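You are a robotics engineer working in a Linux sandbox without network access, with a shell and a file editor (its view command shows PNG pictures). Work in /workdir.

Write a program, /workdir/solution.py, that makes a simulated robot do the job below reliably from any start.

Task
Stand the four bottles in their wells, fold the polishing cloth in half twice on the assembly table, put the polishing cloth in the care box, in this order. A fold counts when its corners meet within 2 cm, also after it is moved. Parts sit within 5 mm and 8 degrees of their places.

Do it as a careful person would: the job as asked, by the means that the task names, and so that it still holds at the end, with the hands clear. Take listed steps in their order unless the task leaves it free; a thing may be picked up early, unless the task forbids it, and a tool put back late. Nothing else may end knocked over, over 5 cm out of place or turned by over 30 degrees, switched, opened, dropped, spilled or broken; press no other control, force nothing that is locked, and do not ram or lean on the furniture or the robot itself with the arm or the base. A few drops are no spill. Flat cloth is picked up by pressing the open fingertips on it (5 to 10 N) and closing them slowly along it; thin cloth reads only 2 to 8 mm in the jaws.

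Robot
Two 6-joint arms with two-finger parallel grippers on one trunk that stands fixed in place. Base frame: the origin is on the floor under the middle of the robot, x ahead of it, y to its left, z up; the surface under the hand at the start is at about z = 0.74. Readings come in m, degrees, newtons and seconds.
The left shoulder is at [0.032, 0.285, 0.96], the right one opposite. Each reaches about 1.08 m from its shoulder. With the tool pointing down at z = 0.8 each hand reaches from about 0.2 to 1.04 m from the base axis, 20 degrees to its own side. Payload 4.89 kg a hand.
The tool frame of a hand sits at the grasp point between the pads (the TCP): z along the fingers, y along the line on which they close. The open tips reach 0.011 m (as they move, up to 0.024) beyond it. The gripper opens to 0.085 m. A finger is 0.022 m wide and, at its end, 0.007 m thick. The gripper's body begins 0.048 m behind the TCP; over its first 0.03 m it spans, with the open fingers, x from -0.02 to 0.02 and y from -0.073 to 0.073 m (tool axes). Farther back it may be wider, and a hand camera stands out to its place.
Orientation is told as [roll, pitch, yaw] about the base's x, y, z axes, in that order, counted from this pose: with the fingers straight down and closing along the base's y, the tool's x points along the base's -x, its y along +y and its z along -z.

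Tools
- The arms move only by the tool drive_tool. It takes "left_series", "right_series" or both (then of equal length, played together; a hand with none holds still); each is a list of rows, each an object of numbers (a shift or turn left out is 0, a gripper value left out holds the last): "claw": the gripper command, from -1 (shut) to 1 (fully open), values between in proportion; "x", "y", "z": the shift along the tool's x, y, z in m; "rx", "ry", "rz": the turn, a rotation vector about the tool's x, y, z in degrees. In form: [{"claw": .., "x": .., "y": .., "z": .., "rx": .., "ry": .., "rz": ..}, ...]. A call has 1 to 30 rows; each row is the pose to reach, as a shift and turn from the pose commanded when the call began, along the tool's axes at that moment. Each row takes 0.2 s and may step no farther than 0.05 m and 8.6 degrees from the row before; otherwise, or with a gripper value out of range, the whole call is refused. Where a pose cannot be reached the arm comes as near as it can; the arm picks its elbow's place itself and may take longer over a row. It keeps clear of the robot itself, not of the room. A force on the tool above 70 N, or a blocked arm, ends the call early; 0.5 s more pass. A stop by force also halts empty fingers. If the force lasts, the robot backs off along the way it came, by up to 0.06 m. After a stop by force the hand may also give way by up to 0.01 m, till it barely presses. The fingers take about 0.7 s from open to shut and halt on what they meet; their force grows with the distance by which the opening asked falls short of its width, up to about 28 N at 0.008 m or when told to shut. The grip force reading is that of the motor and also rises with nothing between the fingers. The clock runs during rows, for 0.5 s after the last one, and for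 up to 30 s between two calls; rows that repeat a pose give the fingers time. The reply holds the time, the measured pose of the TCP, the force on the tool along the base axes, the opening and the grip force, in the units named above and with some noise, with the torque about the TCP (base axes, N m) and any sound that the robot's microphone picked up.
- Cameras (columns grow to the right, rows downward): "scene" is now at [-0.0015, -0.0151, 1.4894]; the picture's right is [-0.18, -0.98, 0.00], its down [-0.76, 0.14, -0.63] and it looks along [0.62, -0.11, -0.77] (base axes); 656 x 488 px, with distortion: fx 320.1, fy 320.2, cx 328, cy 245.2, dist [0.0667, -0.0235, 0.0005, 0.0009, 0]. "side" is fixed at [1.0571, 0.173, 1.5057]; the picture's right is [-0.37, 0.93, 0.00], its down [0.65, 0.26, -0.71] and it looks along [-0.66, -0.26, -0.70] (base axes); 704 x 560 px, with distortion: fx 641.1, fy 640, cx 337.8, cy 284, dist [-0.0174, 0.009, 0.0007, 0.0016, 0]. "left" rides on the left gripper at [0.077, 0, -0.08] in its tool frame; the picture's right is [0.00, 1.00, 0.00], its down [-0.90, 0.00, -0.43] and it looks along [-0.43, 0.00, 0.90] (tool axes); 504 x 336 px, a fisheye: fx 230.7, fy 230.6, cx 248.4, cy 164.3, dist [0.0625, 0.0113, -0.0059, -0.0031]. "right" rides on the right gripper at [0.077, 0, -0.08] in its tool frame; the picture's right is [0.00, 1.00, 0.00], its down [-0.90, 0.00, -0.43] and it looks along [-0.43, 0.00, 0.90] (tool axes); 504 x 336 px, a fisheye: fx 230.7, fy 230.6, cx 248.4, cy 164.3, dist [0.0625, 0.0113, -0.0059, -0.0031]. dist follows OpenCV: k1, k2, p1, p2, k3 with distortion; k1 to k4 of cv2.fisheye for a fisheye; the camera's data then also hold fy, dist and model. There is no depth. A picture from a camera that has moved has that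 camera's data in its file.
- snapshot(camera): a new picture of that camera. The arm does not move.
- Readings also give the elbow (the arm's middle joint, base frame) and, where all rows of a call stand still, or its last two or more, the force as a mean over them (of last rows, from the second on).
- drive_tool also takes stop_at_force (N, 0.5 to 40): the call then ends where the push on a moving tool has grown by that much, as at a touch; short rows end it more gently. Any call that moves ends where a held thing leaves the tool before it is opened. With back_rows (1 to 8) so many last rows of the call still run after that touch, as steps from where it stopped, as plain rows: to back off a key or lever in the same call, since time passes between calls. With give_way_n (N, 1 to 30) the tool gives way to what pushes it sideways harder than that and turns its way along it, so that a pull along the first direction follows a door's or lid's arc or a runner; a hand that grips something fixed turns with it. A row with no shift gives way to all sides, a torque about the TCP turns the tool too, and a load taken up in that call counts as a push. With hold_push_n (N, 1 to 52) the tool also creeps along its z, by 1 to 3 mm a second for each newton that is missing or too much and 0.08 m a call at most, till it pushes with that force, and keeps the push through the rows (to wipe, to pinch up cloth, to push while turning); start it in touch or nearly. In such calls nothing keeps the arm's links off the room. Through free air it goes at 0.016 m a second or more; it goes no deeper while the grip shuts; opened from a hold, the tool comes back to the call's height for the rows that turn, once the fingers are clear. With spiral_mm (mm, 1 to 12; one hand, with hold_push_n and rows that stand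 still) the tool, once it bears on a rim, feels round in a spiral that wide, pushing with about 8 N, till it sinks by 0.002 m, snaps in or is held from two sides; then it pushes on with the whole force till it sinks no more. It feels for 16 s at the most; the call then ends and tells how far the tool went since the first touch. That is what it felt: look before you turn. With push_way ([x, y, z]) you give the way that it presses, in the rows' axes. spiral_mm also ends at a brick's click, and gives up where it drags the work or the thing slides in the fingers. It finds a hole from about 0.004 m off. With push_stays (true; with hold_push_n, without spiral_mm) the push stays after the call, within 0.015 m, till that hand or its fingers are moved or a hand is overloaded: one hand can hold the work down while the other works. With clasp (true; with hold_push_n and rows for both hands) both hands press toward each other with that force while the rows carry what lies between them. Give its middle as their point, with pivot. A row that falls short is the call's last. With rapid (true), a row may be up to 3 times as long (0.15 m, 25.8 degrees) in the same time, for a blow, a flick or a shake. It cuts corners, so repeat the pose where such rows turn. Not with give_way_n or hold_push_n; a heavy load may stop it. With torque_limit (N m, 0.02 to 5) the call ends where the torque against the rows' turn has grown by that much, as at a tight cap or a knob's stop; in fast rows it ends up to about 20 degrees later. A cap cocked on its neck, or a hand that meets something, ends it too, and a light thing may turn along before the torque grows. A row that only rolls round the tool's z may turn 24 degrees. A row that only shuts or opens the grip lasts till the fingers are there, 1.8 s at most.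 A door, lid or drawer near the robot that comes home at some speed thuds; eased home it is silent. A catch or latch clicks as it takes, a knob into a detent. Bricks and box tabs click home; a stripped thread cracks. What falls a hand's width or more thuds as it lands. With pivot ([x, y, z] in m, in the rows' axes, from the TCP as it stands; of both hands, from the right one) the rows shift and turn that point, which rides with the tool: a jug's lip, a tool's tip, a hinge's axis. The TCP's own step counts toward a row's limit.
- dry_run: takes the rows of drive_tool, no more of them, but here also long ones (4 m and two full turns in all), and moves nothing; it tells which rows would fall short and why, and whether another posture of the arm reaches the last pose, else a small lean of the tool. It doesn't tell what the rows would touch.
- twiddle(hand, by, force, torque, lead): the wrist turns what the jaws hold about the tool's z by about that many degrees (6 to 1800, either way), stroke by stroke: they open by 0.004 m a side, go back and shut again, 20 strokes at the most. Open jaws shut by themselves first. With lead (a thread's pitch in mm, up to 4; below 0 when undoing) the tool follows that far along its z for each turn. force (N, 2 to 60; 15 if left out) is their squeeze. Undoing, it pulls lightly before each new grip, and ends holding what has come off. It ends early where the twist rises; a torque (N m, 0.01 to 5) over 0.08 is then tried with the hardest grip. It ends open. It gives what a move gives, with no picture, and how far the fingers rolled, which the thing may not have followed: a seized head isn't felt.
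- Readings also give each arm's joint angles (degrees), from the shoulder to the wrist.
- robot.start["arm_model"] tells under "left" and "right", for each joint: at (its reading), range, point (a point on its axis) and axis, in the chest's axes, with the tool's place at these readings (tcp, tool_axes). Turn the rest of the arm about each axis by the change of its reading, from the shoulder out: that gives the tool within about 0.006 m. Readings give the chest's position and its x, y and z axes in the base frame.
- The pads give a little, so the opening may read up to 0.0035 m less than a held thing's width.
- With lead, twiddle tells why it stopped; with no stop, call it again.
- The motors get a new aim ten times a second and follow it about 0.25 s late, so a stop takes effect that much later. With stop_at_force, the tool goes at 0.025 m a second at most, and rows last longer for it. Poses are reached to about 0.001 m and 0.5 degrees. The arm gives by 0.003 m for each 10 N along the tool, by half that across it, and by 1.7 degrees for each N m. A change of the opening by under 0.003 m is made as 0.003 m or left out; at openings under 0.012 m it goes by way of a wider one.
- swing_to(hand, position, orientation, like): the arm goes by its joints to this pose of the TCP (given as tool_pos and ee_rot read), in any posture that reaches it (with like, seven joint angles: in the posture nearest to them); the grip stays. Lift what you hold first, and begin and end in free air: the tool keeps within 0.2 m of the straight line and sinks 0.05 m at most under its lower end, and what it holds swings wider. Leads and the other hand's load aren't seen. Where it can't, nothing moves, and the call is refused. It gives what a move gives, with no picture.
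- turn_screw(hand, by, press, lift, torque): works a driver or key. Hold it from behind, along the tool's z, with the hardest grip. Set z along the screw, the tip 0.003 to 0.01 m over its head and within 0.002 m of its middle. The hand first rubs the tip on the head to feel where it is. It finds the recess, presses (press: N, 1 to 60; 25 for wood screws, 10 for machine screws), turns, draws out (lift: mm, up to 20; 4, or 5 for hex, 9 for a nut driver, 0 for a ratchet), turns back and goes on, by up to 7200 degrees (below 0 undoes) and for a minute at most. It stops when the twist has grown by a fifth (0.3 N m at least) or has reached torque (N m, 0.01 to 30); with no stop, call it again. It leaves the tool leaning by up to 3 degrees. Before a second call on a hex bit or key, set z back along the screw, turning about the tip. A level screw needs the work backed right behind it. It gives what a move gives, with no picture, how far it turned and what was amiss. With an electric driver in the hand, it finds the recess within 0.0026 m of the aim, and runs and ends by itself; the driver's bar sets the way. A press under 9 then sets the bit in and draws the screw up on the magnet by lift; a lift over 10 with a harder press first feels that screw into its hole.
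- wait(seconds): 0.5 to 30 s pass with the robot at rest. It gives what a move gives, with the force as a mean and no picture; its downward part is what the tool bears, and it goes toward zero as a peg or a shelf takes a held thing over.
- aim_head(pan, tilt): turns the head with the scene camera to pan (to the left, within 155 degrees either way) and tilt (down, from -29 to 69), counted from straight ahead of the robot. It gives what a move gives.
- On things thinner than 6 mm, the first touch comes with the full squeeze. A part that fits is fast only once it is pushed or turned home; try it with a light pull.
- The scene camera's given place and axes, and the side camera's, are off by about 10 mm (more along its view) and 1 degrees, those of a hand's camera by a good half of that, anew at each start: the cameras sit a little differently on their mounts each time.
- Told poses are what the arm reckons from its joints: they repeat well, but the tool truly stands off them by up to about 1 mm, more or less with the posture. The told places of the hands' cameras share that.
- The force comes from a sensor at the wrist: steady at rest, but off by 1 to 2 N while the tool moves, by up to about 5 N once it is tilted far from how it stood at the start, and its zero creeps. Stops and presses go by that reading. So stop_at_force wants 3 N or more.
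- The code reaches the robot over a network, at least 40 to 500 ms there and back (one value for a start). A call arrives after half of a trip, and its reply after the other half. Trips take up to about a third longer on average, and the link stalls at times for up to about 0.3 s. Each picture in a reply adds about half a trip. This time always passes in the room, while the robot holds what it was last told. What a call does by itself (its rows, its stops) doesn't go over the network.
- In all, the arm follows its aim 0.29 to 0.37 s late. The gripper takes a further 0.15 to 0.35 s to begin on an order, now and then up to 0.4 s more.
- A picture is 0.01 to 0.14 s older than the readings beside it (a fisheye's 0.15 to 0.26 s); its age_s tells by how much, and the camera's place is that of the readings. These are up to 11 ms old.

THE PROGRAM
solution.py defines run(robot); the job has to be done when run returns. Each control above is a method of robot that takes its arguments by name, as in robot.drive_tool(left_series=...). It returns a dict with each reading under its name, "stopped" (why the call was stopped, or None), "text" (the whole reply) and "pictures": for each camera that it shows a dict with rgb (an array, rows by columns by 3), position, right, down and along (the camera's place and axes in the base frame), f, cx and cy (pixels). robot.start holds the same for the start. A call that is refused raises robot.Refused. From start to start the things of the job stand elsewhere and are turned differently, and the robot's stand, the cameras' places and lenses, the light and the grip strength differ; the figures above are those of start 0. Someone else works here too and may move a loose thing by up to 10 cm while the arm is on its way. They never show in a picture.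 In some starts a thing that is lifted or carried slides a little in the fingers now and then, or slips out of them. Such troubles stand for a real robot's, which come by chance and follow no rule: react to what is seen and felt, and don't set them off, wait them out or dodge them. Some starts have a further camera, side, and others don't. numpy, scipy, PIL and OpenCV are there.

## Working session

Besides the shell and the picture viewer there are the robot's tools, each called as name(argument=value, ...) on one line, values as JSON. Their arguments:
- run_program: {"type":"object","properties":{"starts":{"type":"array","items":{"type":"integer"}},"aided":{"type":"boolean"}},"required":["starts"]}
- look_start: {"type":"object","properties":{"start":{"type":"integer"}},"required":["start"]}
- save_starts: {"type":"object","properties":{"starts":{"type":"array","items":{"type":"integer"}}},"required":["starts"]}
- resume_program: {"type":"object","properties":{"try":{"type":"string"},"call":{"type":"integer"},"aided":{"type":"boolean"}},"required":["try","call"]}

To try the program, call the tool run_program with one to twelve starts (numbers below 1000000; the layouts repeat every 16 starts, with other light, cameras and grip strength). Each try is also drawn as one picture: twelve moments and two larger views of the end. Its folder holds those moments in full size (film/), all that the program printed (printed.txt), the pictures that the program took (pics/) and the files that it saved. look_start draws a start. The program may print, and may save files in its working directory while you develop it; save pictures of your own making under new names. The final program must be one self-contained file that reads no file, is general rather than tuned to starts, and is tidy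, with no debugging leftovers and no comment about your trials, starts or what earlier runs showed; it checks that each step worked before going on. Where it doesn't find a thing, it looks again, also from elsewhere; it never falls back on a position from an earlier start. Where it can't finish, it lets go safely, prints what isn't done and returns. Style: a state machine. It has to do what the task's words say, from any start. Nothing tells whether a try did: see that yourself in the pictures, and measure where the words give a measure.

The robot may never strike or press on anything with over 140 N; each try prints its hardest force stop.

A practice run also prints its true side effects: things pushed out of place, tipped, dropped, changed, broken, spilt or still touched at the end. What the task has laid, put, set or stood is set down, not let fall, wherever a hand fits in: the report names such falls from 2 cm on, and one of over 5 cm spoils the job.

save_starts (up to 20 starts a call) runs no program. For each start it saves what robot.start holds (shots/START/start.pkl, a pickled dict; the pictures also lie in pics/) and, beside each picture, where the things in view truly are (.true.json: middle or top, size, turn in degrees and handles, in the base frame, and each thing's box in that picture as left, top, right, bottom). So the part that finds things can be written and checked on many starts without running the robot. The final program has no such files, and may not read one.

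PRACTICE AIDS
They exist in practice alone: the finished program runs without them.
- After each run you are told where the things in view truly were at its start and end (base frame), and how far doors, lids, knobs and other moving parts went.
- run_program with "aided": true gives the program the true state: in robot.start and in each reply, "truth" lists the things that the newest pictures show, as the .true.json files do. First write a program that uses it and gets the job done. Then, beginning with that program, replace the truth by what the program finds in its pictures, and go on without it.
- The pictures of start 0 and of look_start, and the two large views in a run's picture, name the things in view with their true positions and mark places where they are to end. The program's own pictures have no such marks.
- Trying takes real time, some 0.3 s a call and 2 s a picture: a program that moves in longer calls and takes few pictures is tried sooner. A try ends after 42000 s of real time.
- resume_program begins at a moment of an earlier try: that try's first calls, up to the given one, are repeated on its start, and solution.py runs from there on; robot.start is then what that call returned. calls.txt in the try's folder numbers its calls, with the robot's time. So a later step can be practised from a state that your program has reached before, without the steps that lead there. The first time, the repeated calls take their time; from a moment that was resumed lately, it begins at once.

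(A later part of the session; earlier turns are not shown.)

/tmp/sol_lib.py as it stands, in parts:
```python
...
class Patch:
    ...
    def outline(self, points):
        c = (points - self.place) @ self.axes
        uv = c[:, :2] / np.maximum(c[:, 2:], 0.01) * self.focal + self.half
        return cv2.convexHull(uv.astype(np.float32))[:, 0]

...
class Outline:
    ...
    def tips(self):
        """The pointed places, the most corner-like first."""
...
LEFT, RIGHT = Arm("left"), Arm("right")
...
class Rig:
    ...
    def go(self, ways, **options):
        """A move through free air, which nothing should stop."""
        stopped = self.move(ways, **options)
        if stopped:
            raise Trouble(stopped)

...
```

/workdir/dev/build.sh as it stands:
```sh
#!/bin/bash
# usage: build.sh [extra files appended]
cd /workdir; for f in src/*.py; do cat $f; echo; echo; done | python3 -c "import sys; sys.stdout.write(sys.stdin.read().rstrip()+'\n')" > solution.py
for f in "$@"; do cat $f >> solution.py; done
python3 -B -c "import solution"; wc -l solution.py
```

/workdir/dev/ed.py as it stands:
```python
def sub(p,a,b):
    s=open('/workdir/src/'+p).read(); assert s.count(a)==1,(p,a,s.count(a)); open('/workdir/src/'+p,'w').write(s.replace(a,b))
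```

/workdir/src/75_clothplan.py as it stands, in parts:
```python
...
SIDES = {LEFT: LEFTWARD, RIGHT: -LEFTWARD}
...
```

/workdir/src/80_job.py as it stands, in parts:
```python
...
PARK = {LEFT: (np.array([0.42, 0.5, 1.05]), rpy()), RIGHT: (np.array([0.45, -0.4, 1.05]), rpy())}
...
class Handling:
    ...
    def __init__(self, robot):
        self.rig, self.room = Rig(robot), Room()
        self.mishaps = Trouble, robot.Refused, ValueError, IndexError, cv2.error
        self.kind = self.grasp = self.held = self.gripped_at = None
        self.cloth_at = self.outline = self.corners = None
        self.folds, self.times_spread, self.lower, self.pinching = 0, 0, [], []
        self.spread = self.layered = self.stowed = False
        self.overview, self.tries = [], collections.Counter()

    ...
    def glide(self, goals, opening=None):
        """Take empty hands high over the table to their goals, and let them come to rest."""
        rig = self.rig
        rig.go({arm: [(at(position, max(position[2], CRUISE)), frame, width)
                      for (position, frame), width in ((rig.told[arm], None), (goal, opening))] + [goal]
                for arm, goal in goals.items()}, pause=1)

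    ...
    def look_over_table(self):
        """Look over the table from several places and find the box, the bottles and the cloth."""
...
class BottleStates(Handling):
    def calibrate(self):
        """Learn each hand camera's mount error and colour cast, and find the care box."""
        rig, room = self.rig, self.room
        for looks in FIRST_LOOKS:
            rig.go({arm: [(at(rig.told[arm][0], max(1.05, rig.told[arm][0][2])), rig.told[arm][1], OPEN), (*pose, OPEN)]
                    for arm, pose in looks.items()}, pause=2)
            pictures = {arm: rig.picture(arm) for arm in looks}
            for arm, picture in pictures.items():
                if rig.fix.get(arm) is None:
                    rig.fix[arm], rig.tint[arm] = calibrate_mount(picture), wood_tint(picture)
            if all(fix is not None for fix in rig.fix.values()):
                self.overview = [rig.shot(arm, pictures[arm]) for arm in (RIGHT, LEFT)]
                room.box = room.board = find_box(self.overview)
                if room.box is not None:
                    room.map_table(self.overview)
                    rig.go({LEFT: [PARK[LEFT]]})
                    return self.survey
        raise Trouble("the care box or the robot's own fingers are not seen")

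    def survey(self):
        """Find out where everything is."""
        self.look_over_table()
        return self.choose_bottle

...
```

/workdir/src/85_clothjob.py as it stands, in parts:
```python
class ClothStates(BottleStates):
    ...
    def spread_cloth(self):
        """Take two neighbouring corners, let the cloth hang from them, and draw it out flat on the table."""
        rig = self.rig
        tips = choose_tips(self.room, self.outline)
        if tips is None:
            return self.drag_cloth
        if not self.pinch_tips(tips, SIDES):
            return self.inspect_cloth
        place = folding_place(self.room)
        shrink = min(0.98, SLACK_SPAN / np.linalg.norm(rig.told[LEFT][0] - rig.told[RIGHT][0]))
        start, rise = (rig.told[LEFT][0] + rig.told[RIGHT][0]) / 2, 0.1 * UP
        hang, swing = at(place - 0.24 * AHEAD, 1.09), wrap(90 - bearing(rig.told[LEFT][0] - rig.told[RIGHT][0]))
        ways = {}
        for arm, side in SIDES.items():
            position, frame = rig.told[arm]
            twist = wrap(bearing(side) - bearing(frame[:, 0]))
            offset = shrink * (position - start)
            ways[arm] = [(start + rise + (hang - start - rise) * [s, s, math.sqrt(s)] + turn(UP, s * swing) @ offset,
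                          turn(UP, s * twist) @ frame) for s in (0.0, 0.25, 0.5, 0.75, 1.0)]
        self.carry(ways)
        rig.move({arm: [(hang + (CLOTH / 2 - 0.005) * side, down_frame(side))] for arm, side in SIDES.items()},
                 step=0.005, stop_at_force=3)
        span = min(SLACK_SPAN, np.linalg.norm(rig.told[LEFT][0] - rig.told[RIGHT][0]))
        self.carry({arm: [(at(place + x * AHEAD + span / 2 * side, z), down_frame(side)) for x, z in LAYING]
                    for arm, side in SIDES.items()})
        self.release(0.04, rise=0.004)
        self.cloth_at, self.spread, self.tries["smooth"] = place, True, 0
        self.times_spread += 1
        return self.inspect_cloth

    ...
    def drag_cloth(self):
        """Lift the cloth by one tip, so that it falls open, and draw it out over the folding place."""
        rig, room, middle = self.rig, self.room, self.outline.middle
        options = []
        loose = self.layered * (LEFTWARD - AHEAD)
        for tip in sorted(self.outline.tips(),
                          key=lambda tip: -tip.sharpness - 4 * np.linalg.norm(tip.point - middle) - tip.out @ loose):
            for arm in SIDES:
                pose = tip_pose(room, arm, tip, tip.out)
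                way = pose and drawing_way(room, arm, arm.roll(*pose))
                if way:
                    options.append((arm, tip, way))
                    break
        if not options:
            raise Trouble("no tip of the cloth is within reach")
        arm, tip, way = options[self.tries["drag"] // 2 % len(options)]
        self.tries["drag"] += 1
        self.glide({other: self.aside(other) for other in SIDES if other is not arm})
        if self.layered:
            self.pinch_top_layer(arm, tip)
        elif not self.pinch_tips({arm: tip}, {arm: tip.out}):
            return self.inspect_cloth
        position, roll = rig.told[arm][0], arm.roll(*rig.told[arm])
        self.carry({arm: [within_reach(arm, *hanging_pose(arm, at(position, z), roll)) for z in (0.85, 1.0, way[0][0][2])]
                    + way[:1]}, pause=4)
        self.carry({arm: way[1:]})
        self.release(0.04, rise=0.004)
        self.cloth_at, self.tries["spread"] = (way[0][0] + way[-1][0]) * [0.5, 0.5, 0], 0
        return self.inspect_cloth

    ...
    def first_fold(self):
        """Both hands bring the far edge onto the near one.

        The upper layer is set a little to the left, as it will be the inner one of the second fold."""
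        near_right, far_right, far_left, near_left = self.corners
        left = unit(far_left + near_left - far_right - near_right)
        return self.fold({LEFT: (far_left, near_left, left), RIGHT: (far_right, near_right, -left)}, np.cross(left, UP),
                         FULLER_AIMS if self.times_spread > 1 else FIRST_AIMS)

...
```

```bash
cd /workdir; cat src/75_clothplan.py src/55_cloth.py
```

```text
# ---------------------------------------------------------------- planning with the cloth

AHEAD, LEFTWARD = heading(0), heading(90)
SIDES = {LEFT: LEFTWARD, RIGHT: -LEFTWARD}
TIP_OPENING = 0.046
# With the hands no farther apart than this, the edge between them is slack and does not snap back when let go.
SLACK_SPAN = 0.265
# The hands' way as they draw the hanging cloth out: ahead of its later middle, and up.
LAYING = [(-0.235, 1.05), (-0.18, 0.975), (-0.07, 0.875), (0.06, 0.79), (0.115, 0.772)]
# The cloth's depth and width after no, one and two folds.
SHAPES = [(0.314, 0.318), (0.158, 0.32), (0.162, 0.158)]
# The leading fingertip's way in a fold: its share of the way, its height, and how far the fingers point back.
RISING = [(0.06, 0.038, 0), (0.25, 0.093, 10), (0.5, 0.117, 20)]
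SINKING = [(0.75, 0.082, 32), (0.86, 0.052, 39), (0.95, 0.02, 42), (1.0, 0.0, 42)]
# Its way out from under the flap: onward, up, and how far the fingers point back.
LEAVING = [(0.055, 0.006, 34), (0.065, 0.06, 20)]
# A fingertip's way as it draws the folded cloth off the table: outward and up. Then in the box: leftward of the middle and up.
PEELING = [(0.015, 0.04, 5), (0.05, 0.085, 30)]
STOWING = [(0.16, 0.075, 35), (0.09, 0.075, 35), (0.04, 0.07, 35), (0.0, 0.06, 30), (-0.03, 0.042, 20)]
# One hand's way as it draws the cloth out by a tip: along the way, from the middle of the folding place, and up.
DRAWING = [(-0.27, 1.22), (-0.22, 1.12), (-0.1, 0.98), (0.06, 0.84), (0.21, 0.775)]
# The bare table that a fingertip needs beside an edge that it pinches.
FINGER_ROOM = 0.02
PIN_LEAN, SINK_STEP = 10, 0.012
# Allowances on each hand's aim, ahead and leftward. A cloth that was spread more than once lies fuller.
FIRST_AIMS = {LEFT: (-0.001, 0.008), RIGHT: (-0.009, 0.004)}
FULLER_AIMS = {LEFT: (-0.004, 0.006), RIGHT: (-0.002, 0.004)}
SECOND_AIMS = {LEFT: (-0.0005, 0.006)}
# Where less cloth than this is left between the pinch and the lower corner, the flap in the fingers is the longer.
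FREE_LENGTH = 0.283
# Where two layers are thicker than this in the fingers, their flap is doubled up and so the shorter.
DOUBLED = 0.009


class Pinch:
    """How an edge of so many layers is pinched, and how it is laid down again.

    The fingers close from this width, inset from the corner, and with all the layers hold at least this thickness.
    The leading fingertip later comes to rest at the height pin, with a flap of cloth beyond it that falls flat as the
    fingers open."""

    def __init__(self, width, lean, inset, thickness, flap, pin, opening):
        self.width, self.lean, self.inset, self.thickness = width, lean, inset, thickness
        self.flap, self.pin, self.opening = flap, pin, opening


PINCHES = [Pinch(width=0.046, lean=5, inset=0.047, thickness=0.0015, flap=0.032, pin=0.014, opening=0.05),
           Pinch(width=0.048, lean=8, inset=0.06, thickness=0.005, flap=0.050, pin=0.024, opening=0.06),
           Pinch(width=0.054, lean=13, inset=0.088, thickness=0.008, flap=0.044, pin=0.024, opening=0.058)]


def folds_of(corners):
    """The number of folds that fits an oblong of this size; None if none does."""
    for folds, shape in enumerate(SHAPES):
        if corners is not None and np.abs(sides_of(corners) - 2 * list(shape)).max() < 0.024:
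            return folds
    return None


def finger_pose(point, out, camera, lean, width):
    """The pose in which the fingers close along out, with the outer one's tip at the point and, by lean, the lower."""
    along = np.cross(UP, out)
    frame = turn(along, lean) @ down_frame(along * np.sign(along @ camera))
    return point - tip_reach(width) * frame[:, 2] - width / 2 * np.sign(frame[:, 1] @ out) * frame[:, 1], frame


def edge_pose(point, out, camera, pinch):
    """The pose that presses one fingertip on the table just outside an edge, and the other on the cloth."""
    tip = at(point + 0.005 * out, TABLE + 0.007 * math.sin(math.radians(pinch.lean)) - 0.004)
    return finger_pose(tip, out, camera, pinch.lean, pinch.width)


def tip_pose(room, arm, tip, outward):
    """The pose in which the arm pinches a tip and can then turn it outward; None if there is none."""
    spot = tip.point - 0.018 * tip.out
    floor = room.support(spot + finger_points(TIP_OPENING)[:, [1]] * np.cross(UP, tip.out))
    position = at(spot, np.nan_to_num(floor, nan=TABLE).max() + tip_reach(TIP_OPENING) - 0.001)
    for swing in (0, 10, -10, 20, -20, 30, -30):
        frame = down_frame(turn(UP, swing) @ tip.out)
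        twist = arm.roll(position, frame) - arm.roll(position, down_frame(outward))
        if arm.reaches(position, frame) and arm.reaches(position + 0.1 * UP, frame, 0.004) and abs(twist) < 150 \
                and clearance(room, arm, (position + 0.006 * UP, frame), TIP_OPENING, cloth=False) > 0.002:
            return position, frame
    return None


def choose_tips(room, outline):
    """A tip for each hand: the two that are most likely to be the ends of one edge of the cloth."""
    tips, best = outline.tips()[:7], (2.2, None)
    for a in tips:
        for b in tips:
            span = np.linalg.norm(a.point - b.point)
            side = unit(a.point - b.point)
            merit = min(a.sharpness, 1.05) + min(b.sharpness, 1.05) + 3 * span + 0.1 * side[1] + 0.02 * (a.point + b.point)[0]
            if 0.15 < span < CLOTH + 0.012 and side[1] > -0.1 and merit > best[0]:
                poses = {LEFT: tip_pose(room, LEFT, a, LEFTWARD), RIGHT: tip_pose(room, RIGHT, b, -LEFTWARD)}
                if None not in poses.values() and np.linalg.norm(poses[LEFT][0] - poses[RIGHT][0]) > 0.15:
                    best = merit, {LEFT: a, RIGHT: b}
    return best[1]


def smoothing(outline):
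    """For each hand, a spot near a far corner and the shift that squares the cloth; None if it is too far from square."""
    near_right, far_right, far_left, near_left = map(outline.farthest, outline.diagonals(AHEAD))
    left, strokes = unit(near_left - near_right), {}
    ahead = np.cross(left, UP)
    for arm, corner, side in ((LEFT, far_left, left), (RIGHT, far_right, -left)):
        shift = (near_right + near_left) / 2 + (CLOTH + 0.008) * ahead + CLOTH / 2 * side - corner
        spot = corner - 0.016 * (ahead + side)
        if np.linalg.norm(shift) > 0.06 or not arm.reaches(at(spot + shift, TABLE + 0.06), down_frame(side), spare=0.002):
            return None
        strokes[arm] = (at(spot, TABLE + 0.001 + tip_reach(0.0)), down_frame(side)), shift
    return strokes if abs(np.linalg.norm(near_left - near_right) - CLOTH) < 0.016 else None


def bare_table(room):
    points = room.grid.points(TABLE)
    return room.table & (room.clutter == 0) & (room.board.off_board(points) > 0.004) & (room.box.outside(points) > 0.06)


def nearest_middle(y):
    """How far ahead the open cloth's middle must be, so that the arms keep clear of themselves in the first fold."""
    return np.maximum(0.555, 0.486 + 0.7 * np.abs(y))


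def folding_place(room):
    """The middle of a bare part of the table where both arms reach the open cloth, in line with the box if it can be."""
    roomy = ndimage.minimum_filter(bare_table(room), int((CLOTH + 0.065) / room.grid.cell), mode="constant")
    spots = room.grid.points(0.0)[roomy]
    if not len(spots):
        raise Trouble("no room on the table to spread the cloth")
    cost = np.linalg.norm((spots - room.box.floor - CLOTH / 4 * AHEAD) * [2, 1, 0], axis=1)
    cost += 10 * np.maximum(nearest_middle(spots[:, 1]) - spots[:, 0], 0)
    cost += 4 * np.maximum(CLOTH / 2 + 3.5 * FINGER_ROOM - room.board.off_board(spots), 0)
    for arm, side in SIDES.items():
        cost += 10 * np.maximum(np.linalg.norm((spots + 0.16 * AHEAD + 0.11 * side - arm.base)[:, :2], axis=1) - 0.86, 0)
    return spots[np.argmin(cost)]


def hanging_pose(arm, position, roll):
    """A pose for a hand from which the cloth hangs; the higher it is, the more its fingers point outward."""
    outward = unit((position - arm.base) * [1, 1, 0])
    return position, arm.rolled(position, unit(max(0.0, position[2] - 0.85) / 0.37 * outward - UP), roll)


def drawing_way(room, arm, roll):
    """The poses in which one hand draws the hanging cloth out near the folding place; None if there is no room."""
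    place, bare = folding_place(room), ndimage.distance_transform_edt(bare_table(room)) * room.grid.cell
    options = [(np.linalg.norm(shift) + 0.15 * abs(heading(way)[0]), place + shift, heading(way))
               for shift in Grid((0, 0), 0.18, 0.03).points(0.0).reshape(-1, 3) for way in range(-180, 180, 30)]
    for _, middle, way in sorted(options, key=lambda option: option[0]):
        spots = np.array([at(middle + along * way, z) for along, z in DRAWING])
        if room.at(bare, np.vstack([spots, spots[-1] + 0.04 * way])).min() > 0.09:
            poses = [hanging_pose(arm, spot, roll) for spot in spots]
            if all(arm.reaches(*pose, spare=0.03) for pose in poses):
                return poses
    return None
# ---------------------------------------------------------------- seeing the cloth

CLOTH = 0.32


class Tip:
    """A pointed place of the cloth's outline, the way it points, and how much it looks like a corner."""

    def __init__(self, point, out, sharpness):
        self.point, self.out, self.sharpness = point, out, sharpness


class Outline:
    """The cloth's outline on a level plane: a ring of points, anticlockwise, one for each millimetre."""

    def __init__(self, shots, z, centre, half, bottles=()):
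        grid = Grid(centre, half, 0.001 if half < 0.2 else 0.0015)
        points = grid.points(z)
        green = np.full(grid.shape, np.inf, np.float32)
        for shot in shots:
            known = shot.known * ~silhouette_mask(shot.lens, bottles)
            layers = sample(np.dstack([shot.colour("green"), known]), shot.lens.project(points))
            green = np.where(layers[..., 1] > 0.9, np.minimum(green, layers[..., 0]), green)
        seen = np.isfinite(green)
        mask = cv2.morphologyEx((seen & (green > 0.5)).astype(np.uint8), cv2.MORPH_OPEN, np.ones((2, 2), np.uint8))
        mask = ndimage.binary_fill_holes(largest_part(mask > 0))
        self.area = mask.sum() * grid.cell ** 2
        if self.area < 0.002:
            raise Trouble("the cloth is not seen")
        ring = grid.xy(max(cv2.findContours(mask.astype(np.uint8), cv2.RETR_EXTERNAL, cv2.CHAIN_APPROX_NONE)[0],
                           key=len)[:, 0])
        ring = ndimage.gaussian_filter1d(ring, 1.0, axis=0, mode="wrap")
        ring = ring if cv2.contourArea(ring.astype(np.float32), oriented=True) > 0 else ring[::-1]
        ring = np.vstack([ring, ring[:1]])
        run = np.r_[0, np.cumsum(np.linalg.norm(np.diff(ring, axis=0), axis=1))]
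        marks = np.arange(0, run[-1], 0.001)
        self.ring = np.column_stack([np.interp(marks, run, ring[:, 0]), np.interp(marks, run, ring[:, 1]), 0 * marks])
        clear = ndimage.binary_erosion(seen, iterations=3).astype(np.float32)
        self.seen = sample(clear, grid.uv(self.ring)) > 0.9
        self.middle = at(grid.xy(np.argwhere(mask).mean(0)[::-1]), 0.0)

    def _stretch(self, index, first, last):
        return np.arange(index + first, index + last + 1) % len(self.ring)

    def tips(self):
        """The pointed places, the most corner-like first."""
        ring, sharpness, out = self.ring, 0.0, 0.0
        for reach in (10, 30):
            a, b = ring - np.roll(ring, reach, 0), np.roll(ring, -reach, 0) - ring
            bend = np.degrees(np.arctan2(np.cross(a, b)[:, 2], (a * b).sum(1)))
            sharpness, out = sharpness + np.minimum(bend, 100 + 0.1 * bend) / 180, a - b
        seen = ndimage.minimum_filter1d(self.seen, 25, mode="wrap")
        peaks = np.flatnonzero((sharpness == ndimage.maximum_filter1d(sharpness, 41, mode="wrap")) & seen)
        return [Tip(ring[i], unit(out[i]), sharpness[i]) for i in peaks[np.argsort(-sharpness[peaks])]
                if sharpness[i] > 0.5]

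    def corner(self, near, out, reach):
        """The corner that points this way near a place, and by how much it is blunt; None if it isn't seen."""
        close = np.flatnonzero(np.linalg.norm(self.ring - near, axis=1) < reach + 0.01)
        if not len(close):
            return None, np.inf
        index = close[np.argmax(self.ring[close] @ out)]
        tip = self.ring[index]
        if np.linalg.norm(tip - near) > reach or not self.seen[self._stretch(index, -15, 15)].all():
            return None, np.inf
        lines = []
        for side in (self._stretch(index, -45, -8), self._stretch(index, 8, 45)):
            points = self.ring[side[self.seen[side]], :2]
            normal = np.linalg.svd(points - points.mean(0))[2][1]
            lines.append([*normal, normal @ points.mean(0)])
        lines = np.array(lines)
        if abs(np.linalg.det(lines[:, :2])) < 0.85:
            return tip, 0.02
        meet = at(np.linalg.solve(lines[:, :2], lines[:, 2]), 0.0)
        return meet, np.linalg.norm(meet - tip)

    def edge(self, near, out):
        """Where the edge that faces this way passes by a place; None if it isn't seen there."""
        offset = self.ring - near
        close = (np.abs(offset @ np.cross(UP, out)) < 0.011) & (np.abs(offset @ out) < 0.025) & self.seen
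        return near + out * np.percentile(offset[close] @ out, 70) if close.sum() > 8 else None

    def square(self, near, a, b):
        """Where the edges that face a and b would meet, whatever steps the layers make at the corner itself."""
        edges = [self.edge(near - 0.035 * other, out) for out, other in ((a, b), (b, a))]
        if edges[0] is None or edges[1] is None:
            return None
        return near + a * ((edges[0] - near) @ a) + b * ((edges[1] - near) @ b)

    def diagonals(self, ahead):
        """The ways (near right, far right, far left, near left) to the corners of the least oblong around the outline."""
        rect = cv2.boxPoints(cv2.minAreaRect(self.ring[:, :2].astype(np.float32)))
        ahead = max((unit(at(side, 0.0)) for side in rect - np.roll(rect, 1, 0)), key=lambda side: side @ ahead)
        left = np.cross(UP, ahead)
        return [unit(out) for out in (-ahead - left, ahead - left, ahead + left, left - ahead)]

    def farthest(self, out):
        return self.ring[np.argmax(self.ring @ out)]

    def oblong(self, ahead):
        """The corners, in the order of the diagonals, if the outline is an oblong; else None."""
        corners = []
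        for out in self.diagonals(ahead):
            corner, blunt = self.corner(self.farthest(out), out, 0.01)
            if blunt > 0.016:
                return None
            corners.append(corner)
        corners = np.array(corners)
        filled = self.area / cv2.contourArea(corners[:, :2].astype(np.float32))
        return corners if abs(filled - 1) < 0.08 else None


def sides_of(corners):
    """The lengths of the right, far, left and near side."""
    return np.linalg.norm(np.roll(corners, -1, 0) - corners, axis=1)
```

```bash
cd /workdir; cat src/60_motion.py; cat dev/hooks.py dev/respread.py dev/nobottles.py
```

```text
# ---------------------------------------------------------------- the arms

class Arm:
    """The kinematics of one arm; the left one is the mirror image of the right."""

    UPPER, FORE, OFFSET, LINK, HAND = 0.425, 0.392, 0.127, 0.1, 0.242

    def __init__(self, name):
        self.name = name
        self.flip = np.ones(3) if name == "right" else MIRROR
        self.base = np.array([0.06, -0.42, 0.96]) * self.flip

    def _wrist(self, position, z):
        centre = position - self.HAND * z
        out = (centre - self.base) * self.flip
        swing = bearing(out) - math.degrees(math.asin(min(1.0, self.OFFSET / max(np.hypot(*out[:2]), 1e-6))))
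        across = heading(swing + 90) * self.flip
        return centre, across, unit(np.cross(z * self.flip, across * self.flip)) * self.flip

    def roll(self, position, frame):
        """The angle of the last joint."""
        link = self._wrist(position, frame[:, 2])[2]
        return math.degrees(math.atan2(np.cross(-link, frame[:, 0]) @ frame[:, 2], -link @ frame[:, 0]))

    def rolled(self, position, z, roll):
        """The tool frame along z in which the last joint has this angle."""
        x = turn(z, roll) @ -self._wrist(position, z)[2]
        return np.column_stack([x, np.cross(z, x), z])

    def reaches(self, position, frame, spare=0.012):
        """Whether the arm takes this pose within its joints' ranges, clear of the trunk and of itself."""
        centre, across, link = self._wrist(position, frame[:, 2])
        end = centre - self.LINK * link - self.OFFSET * across
        bent, from_trunk = frame[:, 2] @ across, min(math.hypot(*centre[:2]), math.hypot(*end[:2]))
        least = 0.22 if frame[2, 2] < -0.85 else 0.27
        return (least < np.linalg.norm(end - self.base) < self.UPPER + self.FORE - spare and abs(bent) < 0.93
                and abs(self.roll(position, frame)) < 168 and from_trunk > 0.14
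                and link[2] < (0.9 if from_trunk > 0.3 else 0.7)
                and (bent > -0.78 or self._off_forearm(position + HAND_CORNERS @ frame.T, end) > 0.082))

    def _off_forearm(self, points, end):
        """The least distance of the points from the middle line of the forearm that ends there."""
        span = np.linalg.norm(end - self.base)
        inward = (self.base - end) / span
        bend = math.acos(np.clip((span ** 2 + self.FORE ** 2 - self.UPPER ** 2) / (2 * span * self.FORE), -1, 1))
        forearm = math.cos(bend) * inward + math.sin(bend) * unit(UP - inward[2] * inward)
        offsets = points - end
        return np.linalg.norm(offsets - np.clip(offsets @ forearm, 0, self.FORE)[:, None] * forearm, axis=1).min()

    def links(self, position, frame):
        """Points on the wrist and the end of the forearm."""
        centre, across, link = self._wrist(position, frame[:, 2])
        corner = centre - self.LINK * link
        return np.vstack([centre + WRIST_DRUM @ frame_about(link).T, corner + FOREARM_DRUM @ frame_about(across).T])


LEFT, RIGHT = Arm("left"), Arm("right")
WRIST_DRUM, FOREARM_DRUM = drum(0.046, (-0.15, 0.06), 0.03, 10), drum(0.05, (-0.19, 0.0), 0.03, 10)
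HAND_CORNERS = np.array([[0, side * y, z] for side in (1, -1) for y, z in ((0.05, 0.01), (0.073, -0.045), (0.069, -0.095))]
                        + [[0.09, 0, -0.08], [0.1, 0, -0.11], [-0.062, 0, -0.11], [0, 0, -0.06], [0, 0, 0]])
HAND_BODY = np.vstack(palm_parts(0.012) + [
    drum(0.042, (-0.3, -0.1), 0.025, 12), block((-0.062, -0.04), (-0.02, 0.02), (-0.135, -0.088), 0.012),
    CAMERA_AT + block((-0.02, 0.02), (-0.018, 0.018), (-0.035, 0.004), 0.012) @ CAMERA_AXES.T])


@functools.lru_cache(maxsize=None)
def finger_points(width):
    return np.vstack(finger_parts(width, 0.011))


def between(arm, start, goal, step, turn_step):
    """Poses from start to goal, in small steps that keep the last joint within its range."""
    (p0, r0), (p1, r1) = start, goal
    spin = Rotation.from_matrix(r0.T @ r1).as_rotvec()
    roll0, roll1 = arm.roll(p0, r0), arm.roll(p1, r1)
    swing = Rotation.from_matrix(turn_onto(r0[:, 2], r1[:, 2])).as_rotvec()

    def direct(s):
        return p0 + s * (p1 - p0), r0 @ Rotation.from_rotvec(s * spin).as_matrix()

    def by_roll(s):
        p = p0 + s * (p1 - p0)
        return p, arm.rolled(p, Rotation.from_rotvec(s * swing).apply(r0[:, 2]), roll0 + s * (roll1 - roll0))

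    def rows_for(way):
        rows = max(1, math.ceil(np.linalg.norm(p1 - p0) / step))
        for _ in range(4):
            frames = [r0] + [way((i + 1) / rows)[1] for i in range(rows - 1)] + [r1]
            excess = max(map(angle_between_frames, frames, frames[1:])) / turn_step
            if excess < 1.02:
                return rows
            rows = min(math.ceil(rows * excess), 120)
        return None

    rows = rows_for(by_roll) if math.degrees(np.linalg.norm(spin)) > 35 or abs(roll1 - roll0) > 120 else None
    return (by_roll, rows) if rows else (direct, rows_for(direct))


class Trouble(Exception):
    """A step did not go as planned."""


class Rig:
    """Moves the robot, and keeps its last readings and the poses that it was told."""

    def __init__(self, robot):
        self.robot, self.reply = robot, robot.start
        self.told = {arm: self.pose(arm) for arm in (LEFT, RIGHT)}
        self.fix, self.tint = {}, {}

    def pose(self, arm):
        return np.array(self.reply[arm.name + "_tool_pos"]), rpy(*self.reply[arm.name + "_ee_rot"])

    def force(self, arm):
        return np.array(self.reply[arm.name + "_force"])

    def moment(self, arm):
        return np.array(self.reply[arm.name + "_moment"])

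    def width(self, arm):
        return self.reply[arm.name + "_gripper_width"]

    def shifted(self, arm, shift):
        return self.told[arm][0] + shift, self.told[arm][1]

    def rest(self, seconds=0.5):
        self.reply = self.robot.wait(seconds=seconds)

    def play(self, steps, **options):
        """Run, for each arm, a list of (position, frame, opening or None). Gives why it was stopped, or None."""
        turns = [angle_between_frames(self.told[arm][1], pose[1]) for arm, poses in steps.items() for pose in poses]
        most = 30 if max(turns, default=0) < 80 else 20
        for first in range(0, len(next(iter(steps.values()))), most):
            series = {}
            for arm, poses in steps.items():
                origin, axes = self.told[arm]
                series[arm.name + "_series"] = rows = []
                for position, frame, opening in poses[first:first + most]:
                    values = [*(position - origin) @ axes, *Rotation.from_matrix(axes.T @ frame).as_rotvec(degrees=True)]
                    rows.append(dict(zip(("x", "y", "z", "rx", "ry", "rz"), map(float, values))))
                    if opening is not None:
                        rows[-1]["claw"] = float(np.clip(2 * opening / OPEN - 1, -1, 1))
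            self.reply = self.robot.drive_tool(**series, **options)
            stopped = self.reply["stopped"]
            for arm, poses in steps.items():
                self.told[arm] = self.pose(arm) if self.reply["stopped"] else poses[first:first + most][-1][:2]
                if np.linalg.norm(self.pose(arm)[0] - self.told[arm][0]) > 0.012:
                    stopped = f"the {arm.name} hand fell short"
                    if np.linalg.norm(self.force(arm)) < 10:
                        self.told[arm] = self.pose(arm)
            if stopped:
                return stopped
        return None

    def move(self, ways, step=0.045, turn_step=8.0, pause=0, **options):
        """Lead each arm through its waypoints, (position, frame[, opening]), all arms in time with each other."""
        here, steps = {arm: self.told[arm] for arm in ways}, {arm: [] for arm in ways}
        for goals in zip(*ways.values()):
            legs = [between(arm, here[arm], goal[:2], step, turn_step) for arm, goal in zip(ways, goals)]
            count = max(rows for _, rows in legs)
            if len(goals[0]) < 3 or goals[0][2] is None:
                count *= any(not np.allclose(a, b) for arm, goal in zip(ways, goals) for a, b in zip(here[arm], goal))
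            for arm, goal, (way, _) in zip(ways, goals, legs):
                steps[arm] += [(*way((i + 1) / count), goal[2] if len(goal) > 2 else None) for i in range(count)]
                here[arm] = goal[:2]
        return self.play({arm: poses + poses[-1:] * pause for arm, poses in steps.items()}, **options)

    def go(self, ways, **options):
        """A move through free air, which nothing should stop."""
        stopped = self.move(ways, **options)
        if stopped:
            raise Trouble(stopped)

    def trim(self, arm):
        """Take out what is left between the told and the measured pose of a hand at rest in free air."""
        goal, self.told[arm] = self.told[arm], self.pose(arm)
        self.go({arm: [goal]}, pause=1)

    def press(self, forces):
        """Raise or lower hands that touch something till each reads about this upward force."""
        for _ in range(4):
            excess = {arm: self.force(arm)[2] - force for arm, force in forces.items()}
            if max(map(abs, excess.values())) < 2.5:
                break
            self.move({arm: [self.shifted(arm, np.clip(excess[arm] / 2500, -0.002, 0.008) * UP)] for arm in forces})

    def grip(self, openings, lift=0.0):
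        """Set these arms' openings, even if something comes loose on the way."""
        goals = {arm: (*self.shifted(arm, lift * UP), opening) for arm, opening in openings.items()}
        for _ in range(3):
            stopped = self.play({arm: [goal] for arm, goal in goals.items()})
            if not stopped:
                return
            if "limit" in stopped:
                raise Trouble(stopped)
            goals = {arm: (*self.told[arm], opening) for arm, opening in openings.items()}

    def picture(self, arm):
        return self.robot.snapshot(camera=arm.name)["pictures"][arm.name]

    def shot(self, arm, picture=None):
        return Shot(picture or self.picture(arm), self.fix[arm], self.tint[arm], self.width(arm))


# ======== dev hooks
import pickle, time, traceback
np.set_printoptions(precision=4, suppress=True, linewidth=250)
_N = [0]; _CALLS = [0]
import builtins
def print(*a, **k):
    k.pop('flush', None)
    with open('log.txt', 'a') as f: builtins.print(*a, file=f, **k)
    t = ' '.join(map(str, a))
    if not t.startswith((' ', '[')) or t.startswith('  ==') and ' box ' not in t and 'fold' in t: builtins.print(t.split('CLOTH')[0][:150])
def _truth(rig, name):
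    for t in rig.reply.get('truth', []) or []:
        if t['name'].startswith(name): return t
class _Spy:
    def __init__(s, r): s.r = r; s.start = r.start; s.Refused = r.Refused
    def __getattr__(s, n):
        f = getattr(s.r, n)
        def g(**k):
            _CALLS[0] += 1; return f(**k)
        return g
_init = Rig.__init__
Rig.__init__ = lambda self, robot: _init(self, _Spy(robot))
def _picture(self, arm):
    r = self.robot.snapshot(camera=arm.name); p = r['pictures'][arm.name]; _N[0] += 1
    if r.get('truth') is not None: self.reply['truth'] = r['truth']
    pickle.dump((p, r.get('truth'), {k: v for k, v in self.reply.items() if k not in ('pictures', 'arm_model')}, {a.name: f for a, f in self.fix.items()}, {a.name: f for a, f in self.tint.items()}), open('p%03d_%s.pkl' % (_N[0], arm.name), 'wb'))
    return p
Rig.picture = _picture
def _hands(rig, arms): return ' '.join('%s(%.0f %.0f %.0f)F(%.1f %.1f %.1f)w%.1f' % (a.name[0], *((rig.pose(a)[0] - [0, 0, .74]) * 1000), *rig.force(a), rig.width(a) * 1000) for a in arms)
_play = Rig.play
_VERB = [False]; _SQ = [False]
def _dplay(self, steps, **o):
    s = _play(self, steps, **o)
    if _SQ[0]: print('      sq', _hands(self, steps), _cloth(self), (_truth(self, 'polishing cloth') or {}).get('centre'), (_truth(self, 'care box') or {}).get('top'))
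    if s or o or _VERB[0]: print('      play', o, _hands(self, steps), (s or '')[:70])
    return s
Rig.play = _dplay
def _cloth(rig):
    t = _truth(rig, 'polishing cloth')
    if not t: return ''
    c = np.array(t['own_corners'])
    return 'CLOTH %s open %.2f top %.3f' % (' '.join('(%.0f %.0f %.0f)' % tuple((p - [0, 0, 0.74]) * 1000) for p in c), t['lies_open'], t['top_z'])
def _rel(job, tag=''):
    t = _truth(job.rig, 'polishing cloth')
    if not t: return
    c = np.array(t['own_corners']) * 1000
    half = max(np.linalg.norm((c[a] - c[b])[:2]) for a in range(4) for b in range(a)) > 120
    pairs = [(a, b) for a in range(4) for b in range(4) if a != b and np.linalg.norm((c[a] - c[b])[:2]) < 120 and (c[a, 2], a) > (c[b, 2], b)]
    low = np.argsort(c[:, 2])
    show = sorted(pairs, key=lambda p: -c[p[0], 1]) if half else [(a, low[0]) for a in low[:0:-1]]
    print('  ==', tag, *['c%d-c%d %s' % (a, b, (c[a] - c[b]).round()) for a, b in show], 'max %.0f' % max([0] + [np.linalg.norm((c[a] - c[b])[:2]) for a, b in pairs]), _cloth(job.rig))
_T0 = time.time()
_FOUND = [None]; _fh = find_held
def find_held(v, g):
    _FOUND[0] = _fh(v, g); return _FOUND[0]
def _wrap(cls, name, state):
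    f = getattr(cls, name)
    @functools.wraps(f)
    def g(self, *a, **k):
        if state: print('[%5.0f real, t %5.1f, call %d, pic %d] %s %s' % (time.time() - _T0, self.rig.reply['time_s'], _CALLS[0], _N[0], name, self.kind.name if self.kind and 'bottle' in name else ''), flush=True)
        _VERB[0] = False
        if state and name not in ('finish', 'free_hands', 'put_bottle_back', 'put_cloth_down') and (time.time() - _T0 > 9000 or name == 'drag_cloth' and _NODRAG): print('   DEV STOP'); return self.finish
        if state: _SQ[0] = name == 'square_cloth'
        try: r = f(self, *a, **k)
        finally:
            _VERB[0] = False
            if name == 'lay_down' and self.folds == 2: _rel(self)
            if name == 'fold': _rel(self, 'fold%d' % self.folds)
            if name in ('pinch', 'carry', 'release'): print('    %s call %d pic %d' % (name, _CALLS[0], _N[0]), _hands(self.rig, self.pinching), _cloth(self.rig))
        if name == 'look_over_table':
            print('   box', self.room.box.origin, '%.1f' % self.room.box.yaw, *['| %s %s t%.0f m%.2f' % (n, b.middle, b.tilt, b.match) for n, b in self.room.bottles.items()])
        if name == 'choose_bottle' and r.__name__ == 'take_bottle': print('   ', self.kind.name, 'slant', self.grasp.slant, 'merit %.3f w %.3f' % (self.grasp.merit, self.grasp.width), self.grasp.pose[0], to_rpy(self.grasp.pose[1]).round())
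        if name == 'check_hold':
            t = _truth(self.rig, self.kind.name + ' bottle'); b = from_tool(self.held, self.rig.pose(RIGHT)); fd = _FOUND[0]
            print('    hold pic %d' % _N[0], 'found-planned', ((fd.foot - self.grasp.held.foot) * 1000).round(1), '%.1f deg m%.2f' % (angle(fd.axis, self.grasp.held.axis), fd.match), 'ADOPTED' if fd is self.held else '', 'w %.4f d%.1f' % (self.rig.width(RIGHT), 1000 * (self.rig.width(RIGHT) - self.gripped_at)), ('err', ((b.middle - t['centre']) * 1000).round(1), t['tilt'], round(b.tilt, 1)) if t else '')
        if name == 'make_room': print('    slid', self.kind.name, _truth(self.rig, self.kind.name + ' bottle'))
        if name == 'check_well': print('     m%.2f' % self.room.bottles[self.kind.name].match)
        if name == 'lies_in_box': print('    rect', (np.array(cv2.minAreaRect(self.outline.ring[:, :2].astype(np.float32))[1]) * 1000).round(), 'area %.4f outside %.4f' % (self.outline.area, self.room.box.outside(self.outline.ring).max()), r); _rel(self, 'box')
        if name == 'inspect_cloth':
            print('    seen', None if self.corners is None else (' '.join('(%.0f %.0f)' % tuple(p[:2] * 1000) for p in self.corners), (sides_of(self.corners) * 1000).round()), 'area %.4f' % self.outline.area, _cloth(self.rig))
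        if name == 'fold': print('    lower', [(c[:2] * 1000).round() for c, _ in self.lower])
        return r
    setattr(cls, name, g)
_HELP = ['check_hold', 'lower_into_well', 'pinch', 'carry', 'release', 'lay_down', 'fold', 'look_at_cloth', 'look_over_table', 'lies_in_box', 'look_into_box']
for _n in {n for c in Job.__mro__ if c not in (object, Handling) for n, v in vars(c).items() if callable(v) and not n.startswith('_') and v.__code__.co_argcount == 1} | set(_HELP):
    _wrap(Job, _n, _n not in _HELP)
_NODRAG = False
_RS = [0]; _insp = Job.inspect_cloth
def _insp2(self):
    was = self.spread
    r = _insp(self)
    if was and self.folds == 0:
        t = _truth(self.rig, 'polishing cloth')
        print('area %.4f' % self.outline.area, None if self.corners is None else (sides_of(self.corners) * 1000).round(), t and '%.2f top %.3f' % (t['lies_open'], t['top_z']), r.__name__)
    if r.__name__ == 'first_fold' and _RS[0] < 1:
        _RS[0] += 1; self.tries['spread'] = 0; return self.spread_cloth
    return r
_insp2.__name__ = 'inspect_cloth'
Job.inspect_cloth = _insp2
Job.finish = lambda self: None
Job.choose_bottle = lambda self: self.find_cloth
Job.bottles_stand = lambda self, shot: True
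```

```bash
cd /workdir; cp -r src dev/src_v8; cat > /tmp/e1.py <<'EOF'
import sys; sys.path.insert(0,'dev')
from ed import sub
sub('75_clothplan.py', '''# Allowances on each hand's aim, ahead and leftward. A cloth that was spread more than once lies fuller.
FIRST_AIMS = {LEFT: (-0.001, 0.008), RIGHT: (-0.009, 0.004)}
FULLER_AIMS = {LEFT: (-0.004, 0.006), RIGHT: (-0.002, 0.004)}
SECOND_AIMS = {LEFT: (-0.0005, 0.006)}
''', '''# Allowances on each hand's aim, ahead and leftward. The open cloth skews along one of its diagonals, so the first fold
# has a further one, which changes its sign when the cloth is laid out a quarter turn round.
FIRST_AIMS = {LEFT: np.array([-0.002, 0.007]), RIGHT: np.array([-0.0045, 0.004])}
SKEW_AIMS = {LEFT: np.array([0.001, 0.001]), RIGHT: np.array([-0.0045, 0.0])}
SECOND_AIMS = {LEFT: np.array([-0.0005, 0.006])}
''')
sub('80_job.py', 'self.folds, self.times_spread, self.lower, self.pinching = 0, 0, [], []', 'self.folds, self.skew, self.lower, self.pinching = 0, None, [], []')
sub('85_clothjob.py', '''        self.times_spread += 1
''', '''        taken_at = tips[LEFT].point - self.outline.middle
        self.skew = 1 if self.skew is None else self.skew * np.sign(taken_at[0] * taken_at[1])
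''')
sub('85_clothjob.py', '''        self.cloth_at, self.tries["spread"] = (way[0][0] + way[-1][0]) * [0.5, 0.5, 0], 0
''', '''        self.cloth_at, self.tries["spread"], self.skew = (way[0][0] + way[-1][0]) * [0.5, 0.5, 0], 0, 0
''')
sub('85_clothjob.py', '''FULLER_AIMS if self.times_spread > 1 else FIRST_AIMS)''', '''{arm: FIRST_AIMS[arm] + self.skew * SKEW_AIMS[arm] for arm in SIDES})''')
sub('80_job.py', '''        """Find out where everything is."""
        self.look_over_table()
''', '''        """Find out where everything is, with the left hand out of the way."""
        self.glide({LEFT: PARK[LEFT]})
        self.look_over_table()
''')
sub('80_job.py', '''                    rig.go({LEFT: [PARK[LEFT]]})
''', '')
EOF
python3 /tmp/e1.py; grep -n "CRUISE" src/70_plan.py | head -3; dev/build.sh dev/hooks.py; grep -n "times_spread\|FULLER" src/*.py
```

```text
3:CRUISE = 0.94
55:    for height in heights if load is not None else sorted(heights, key=lambda z: (z < CRUISE - 0.02, abs(z - CRUISE))):
2481 solution.py
```

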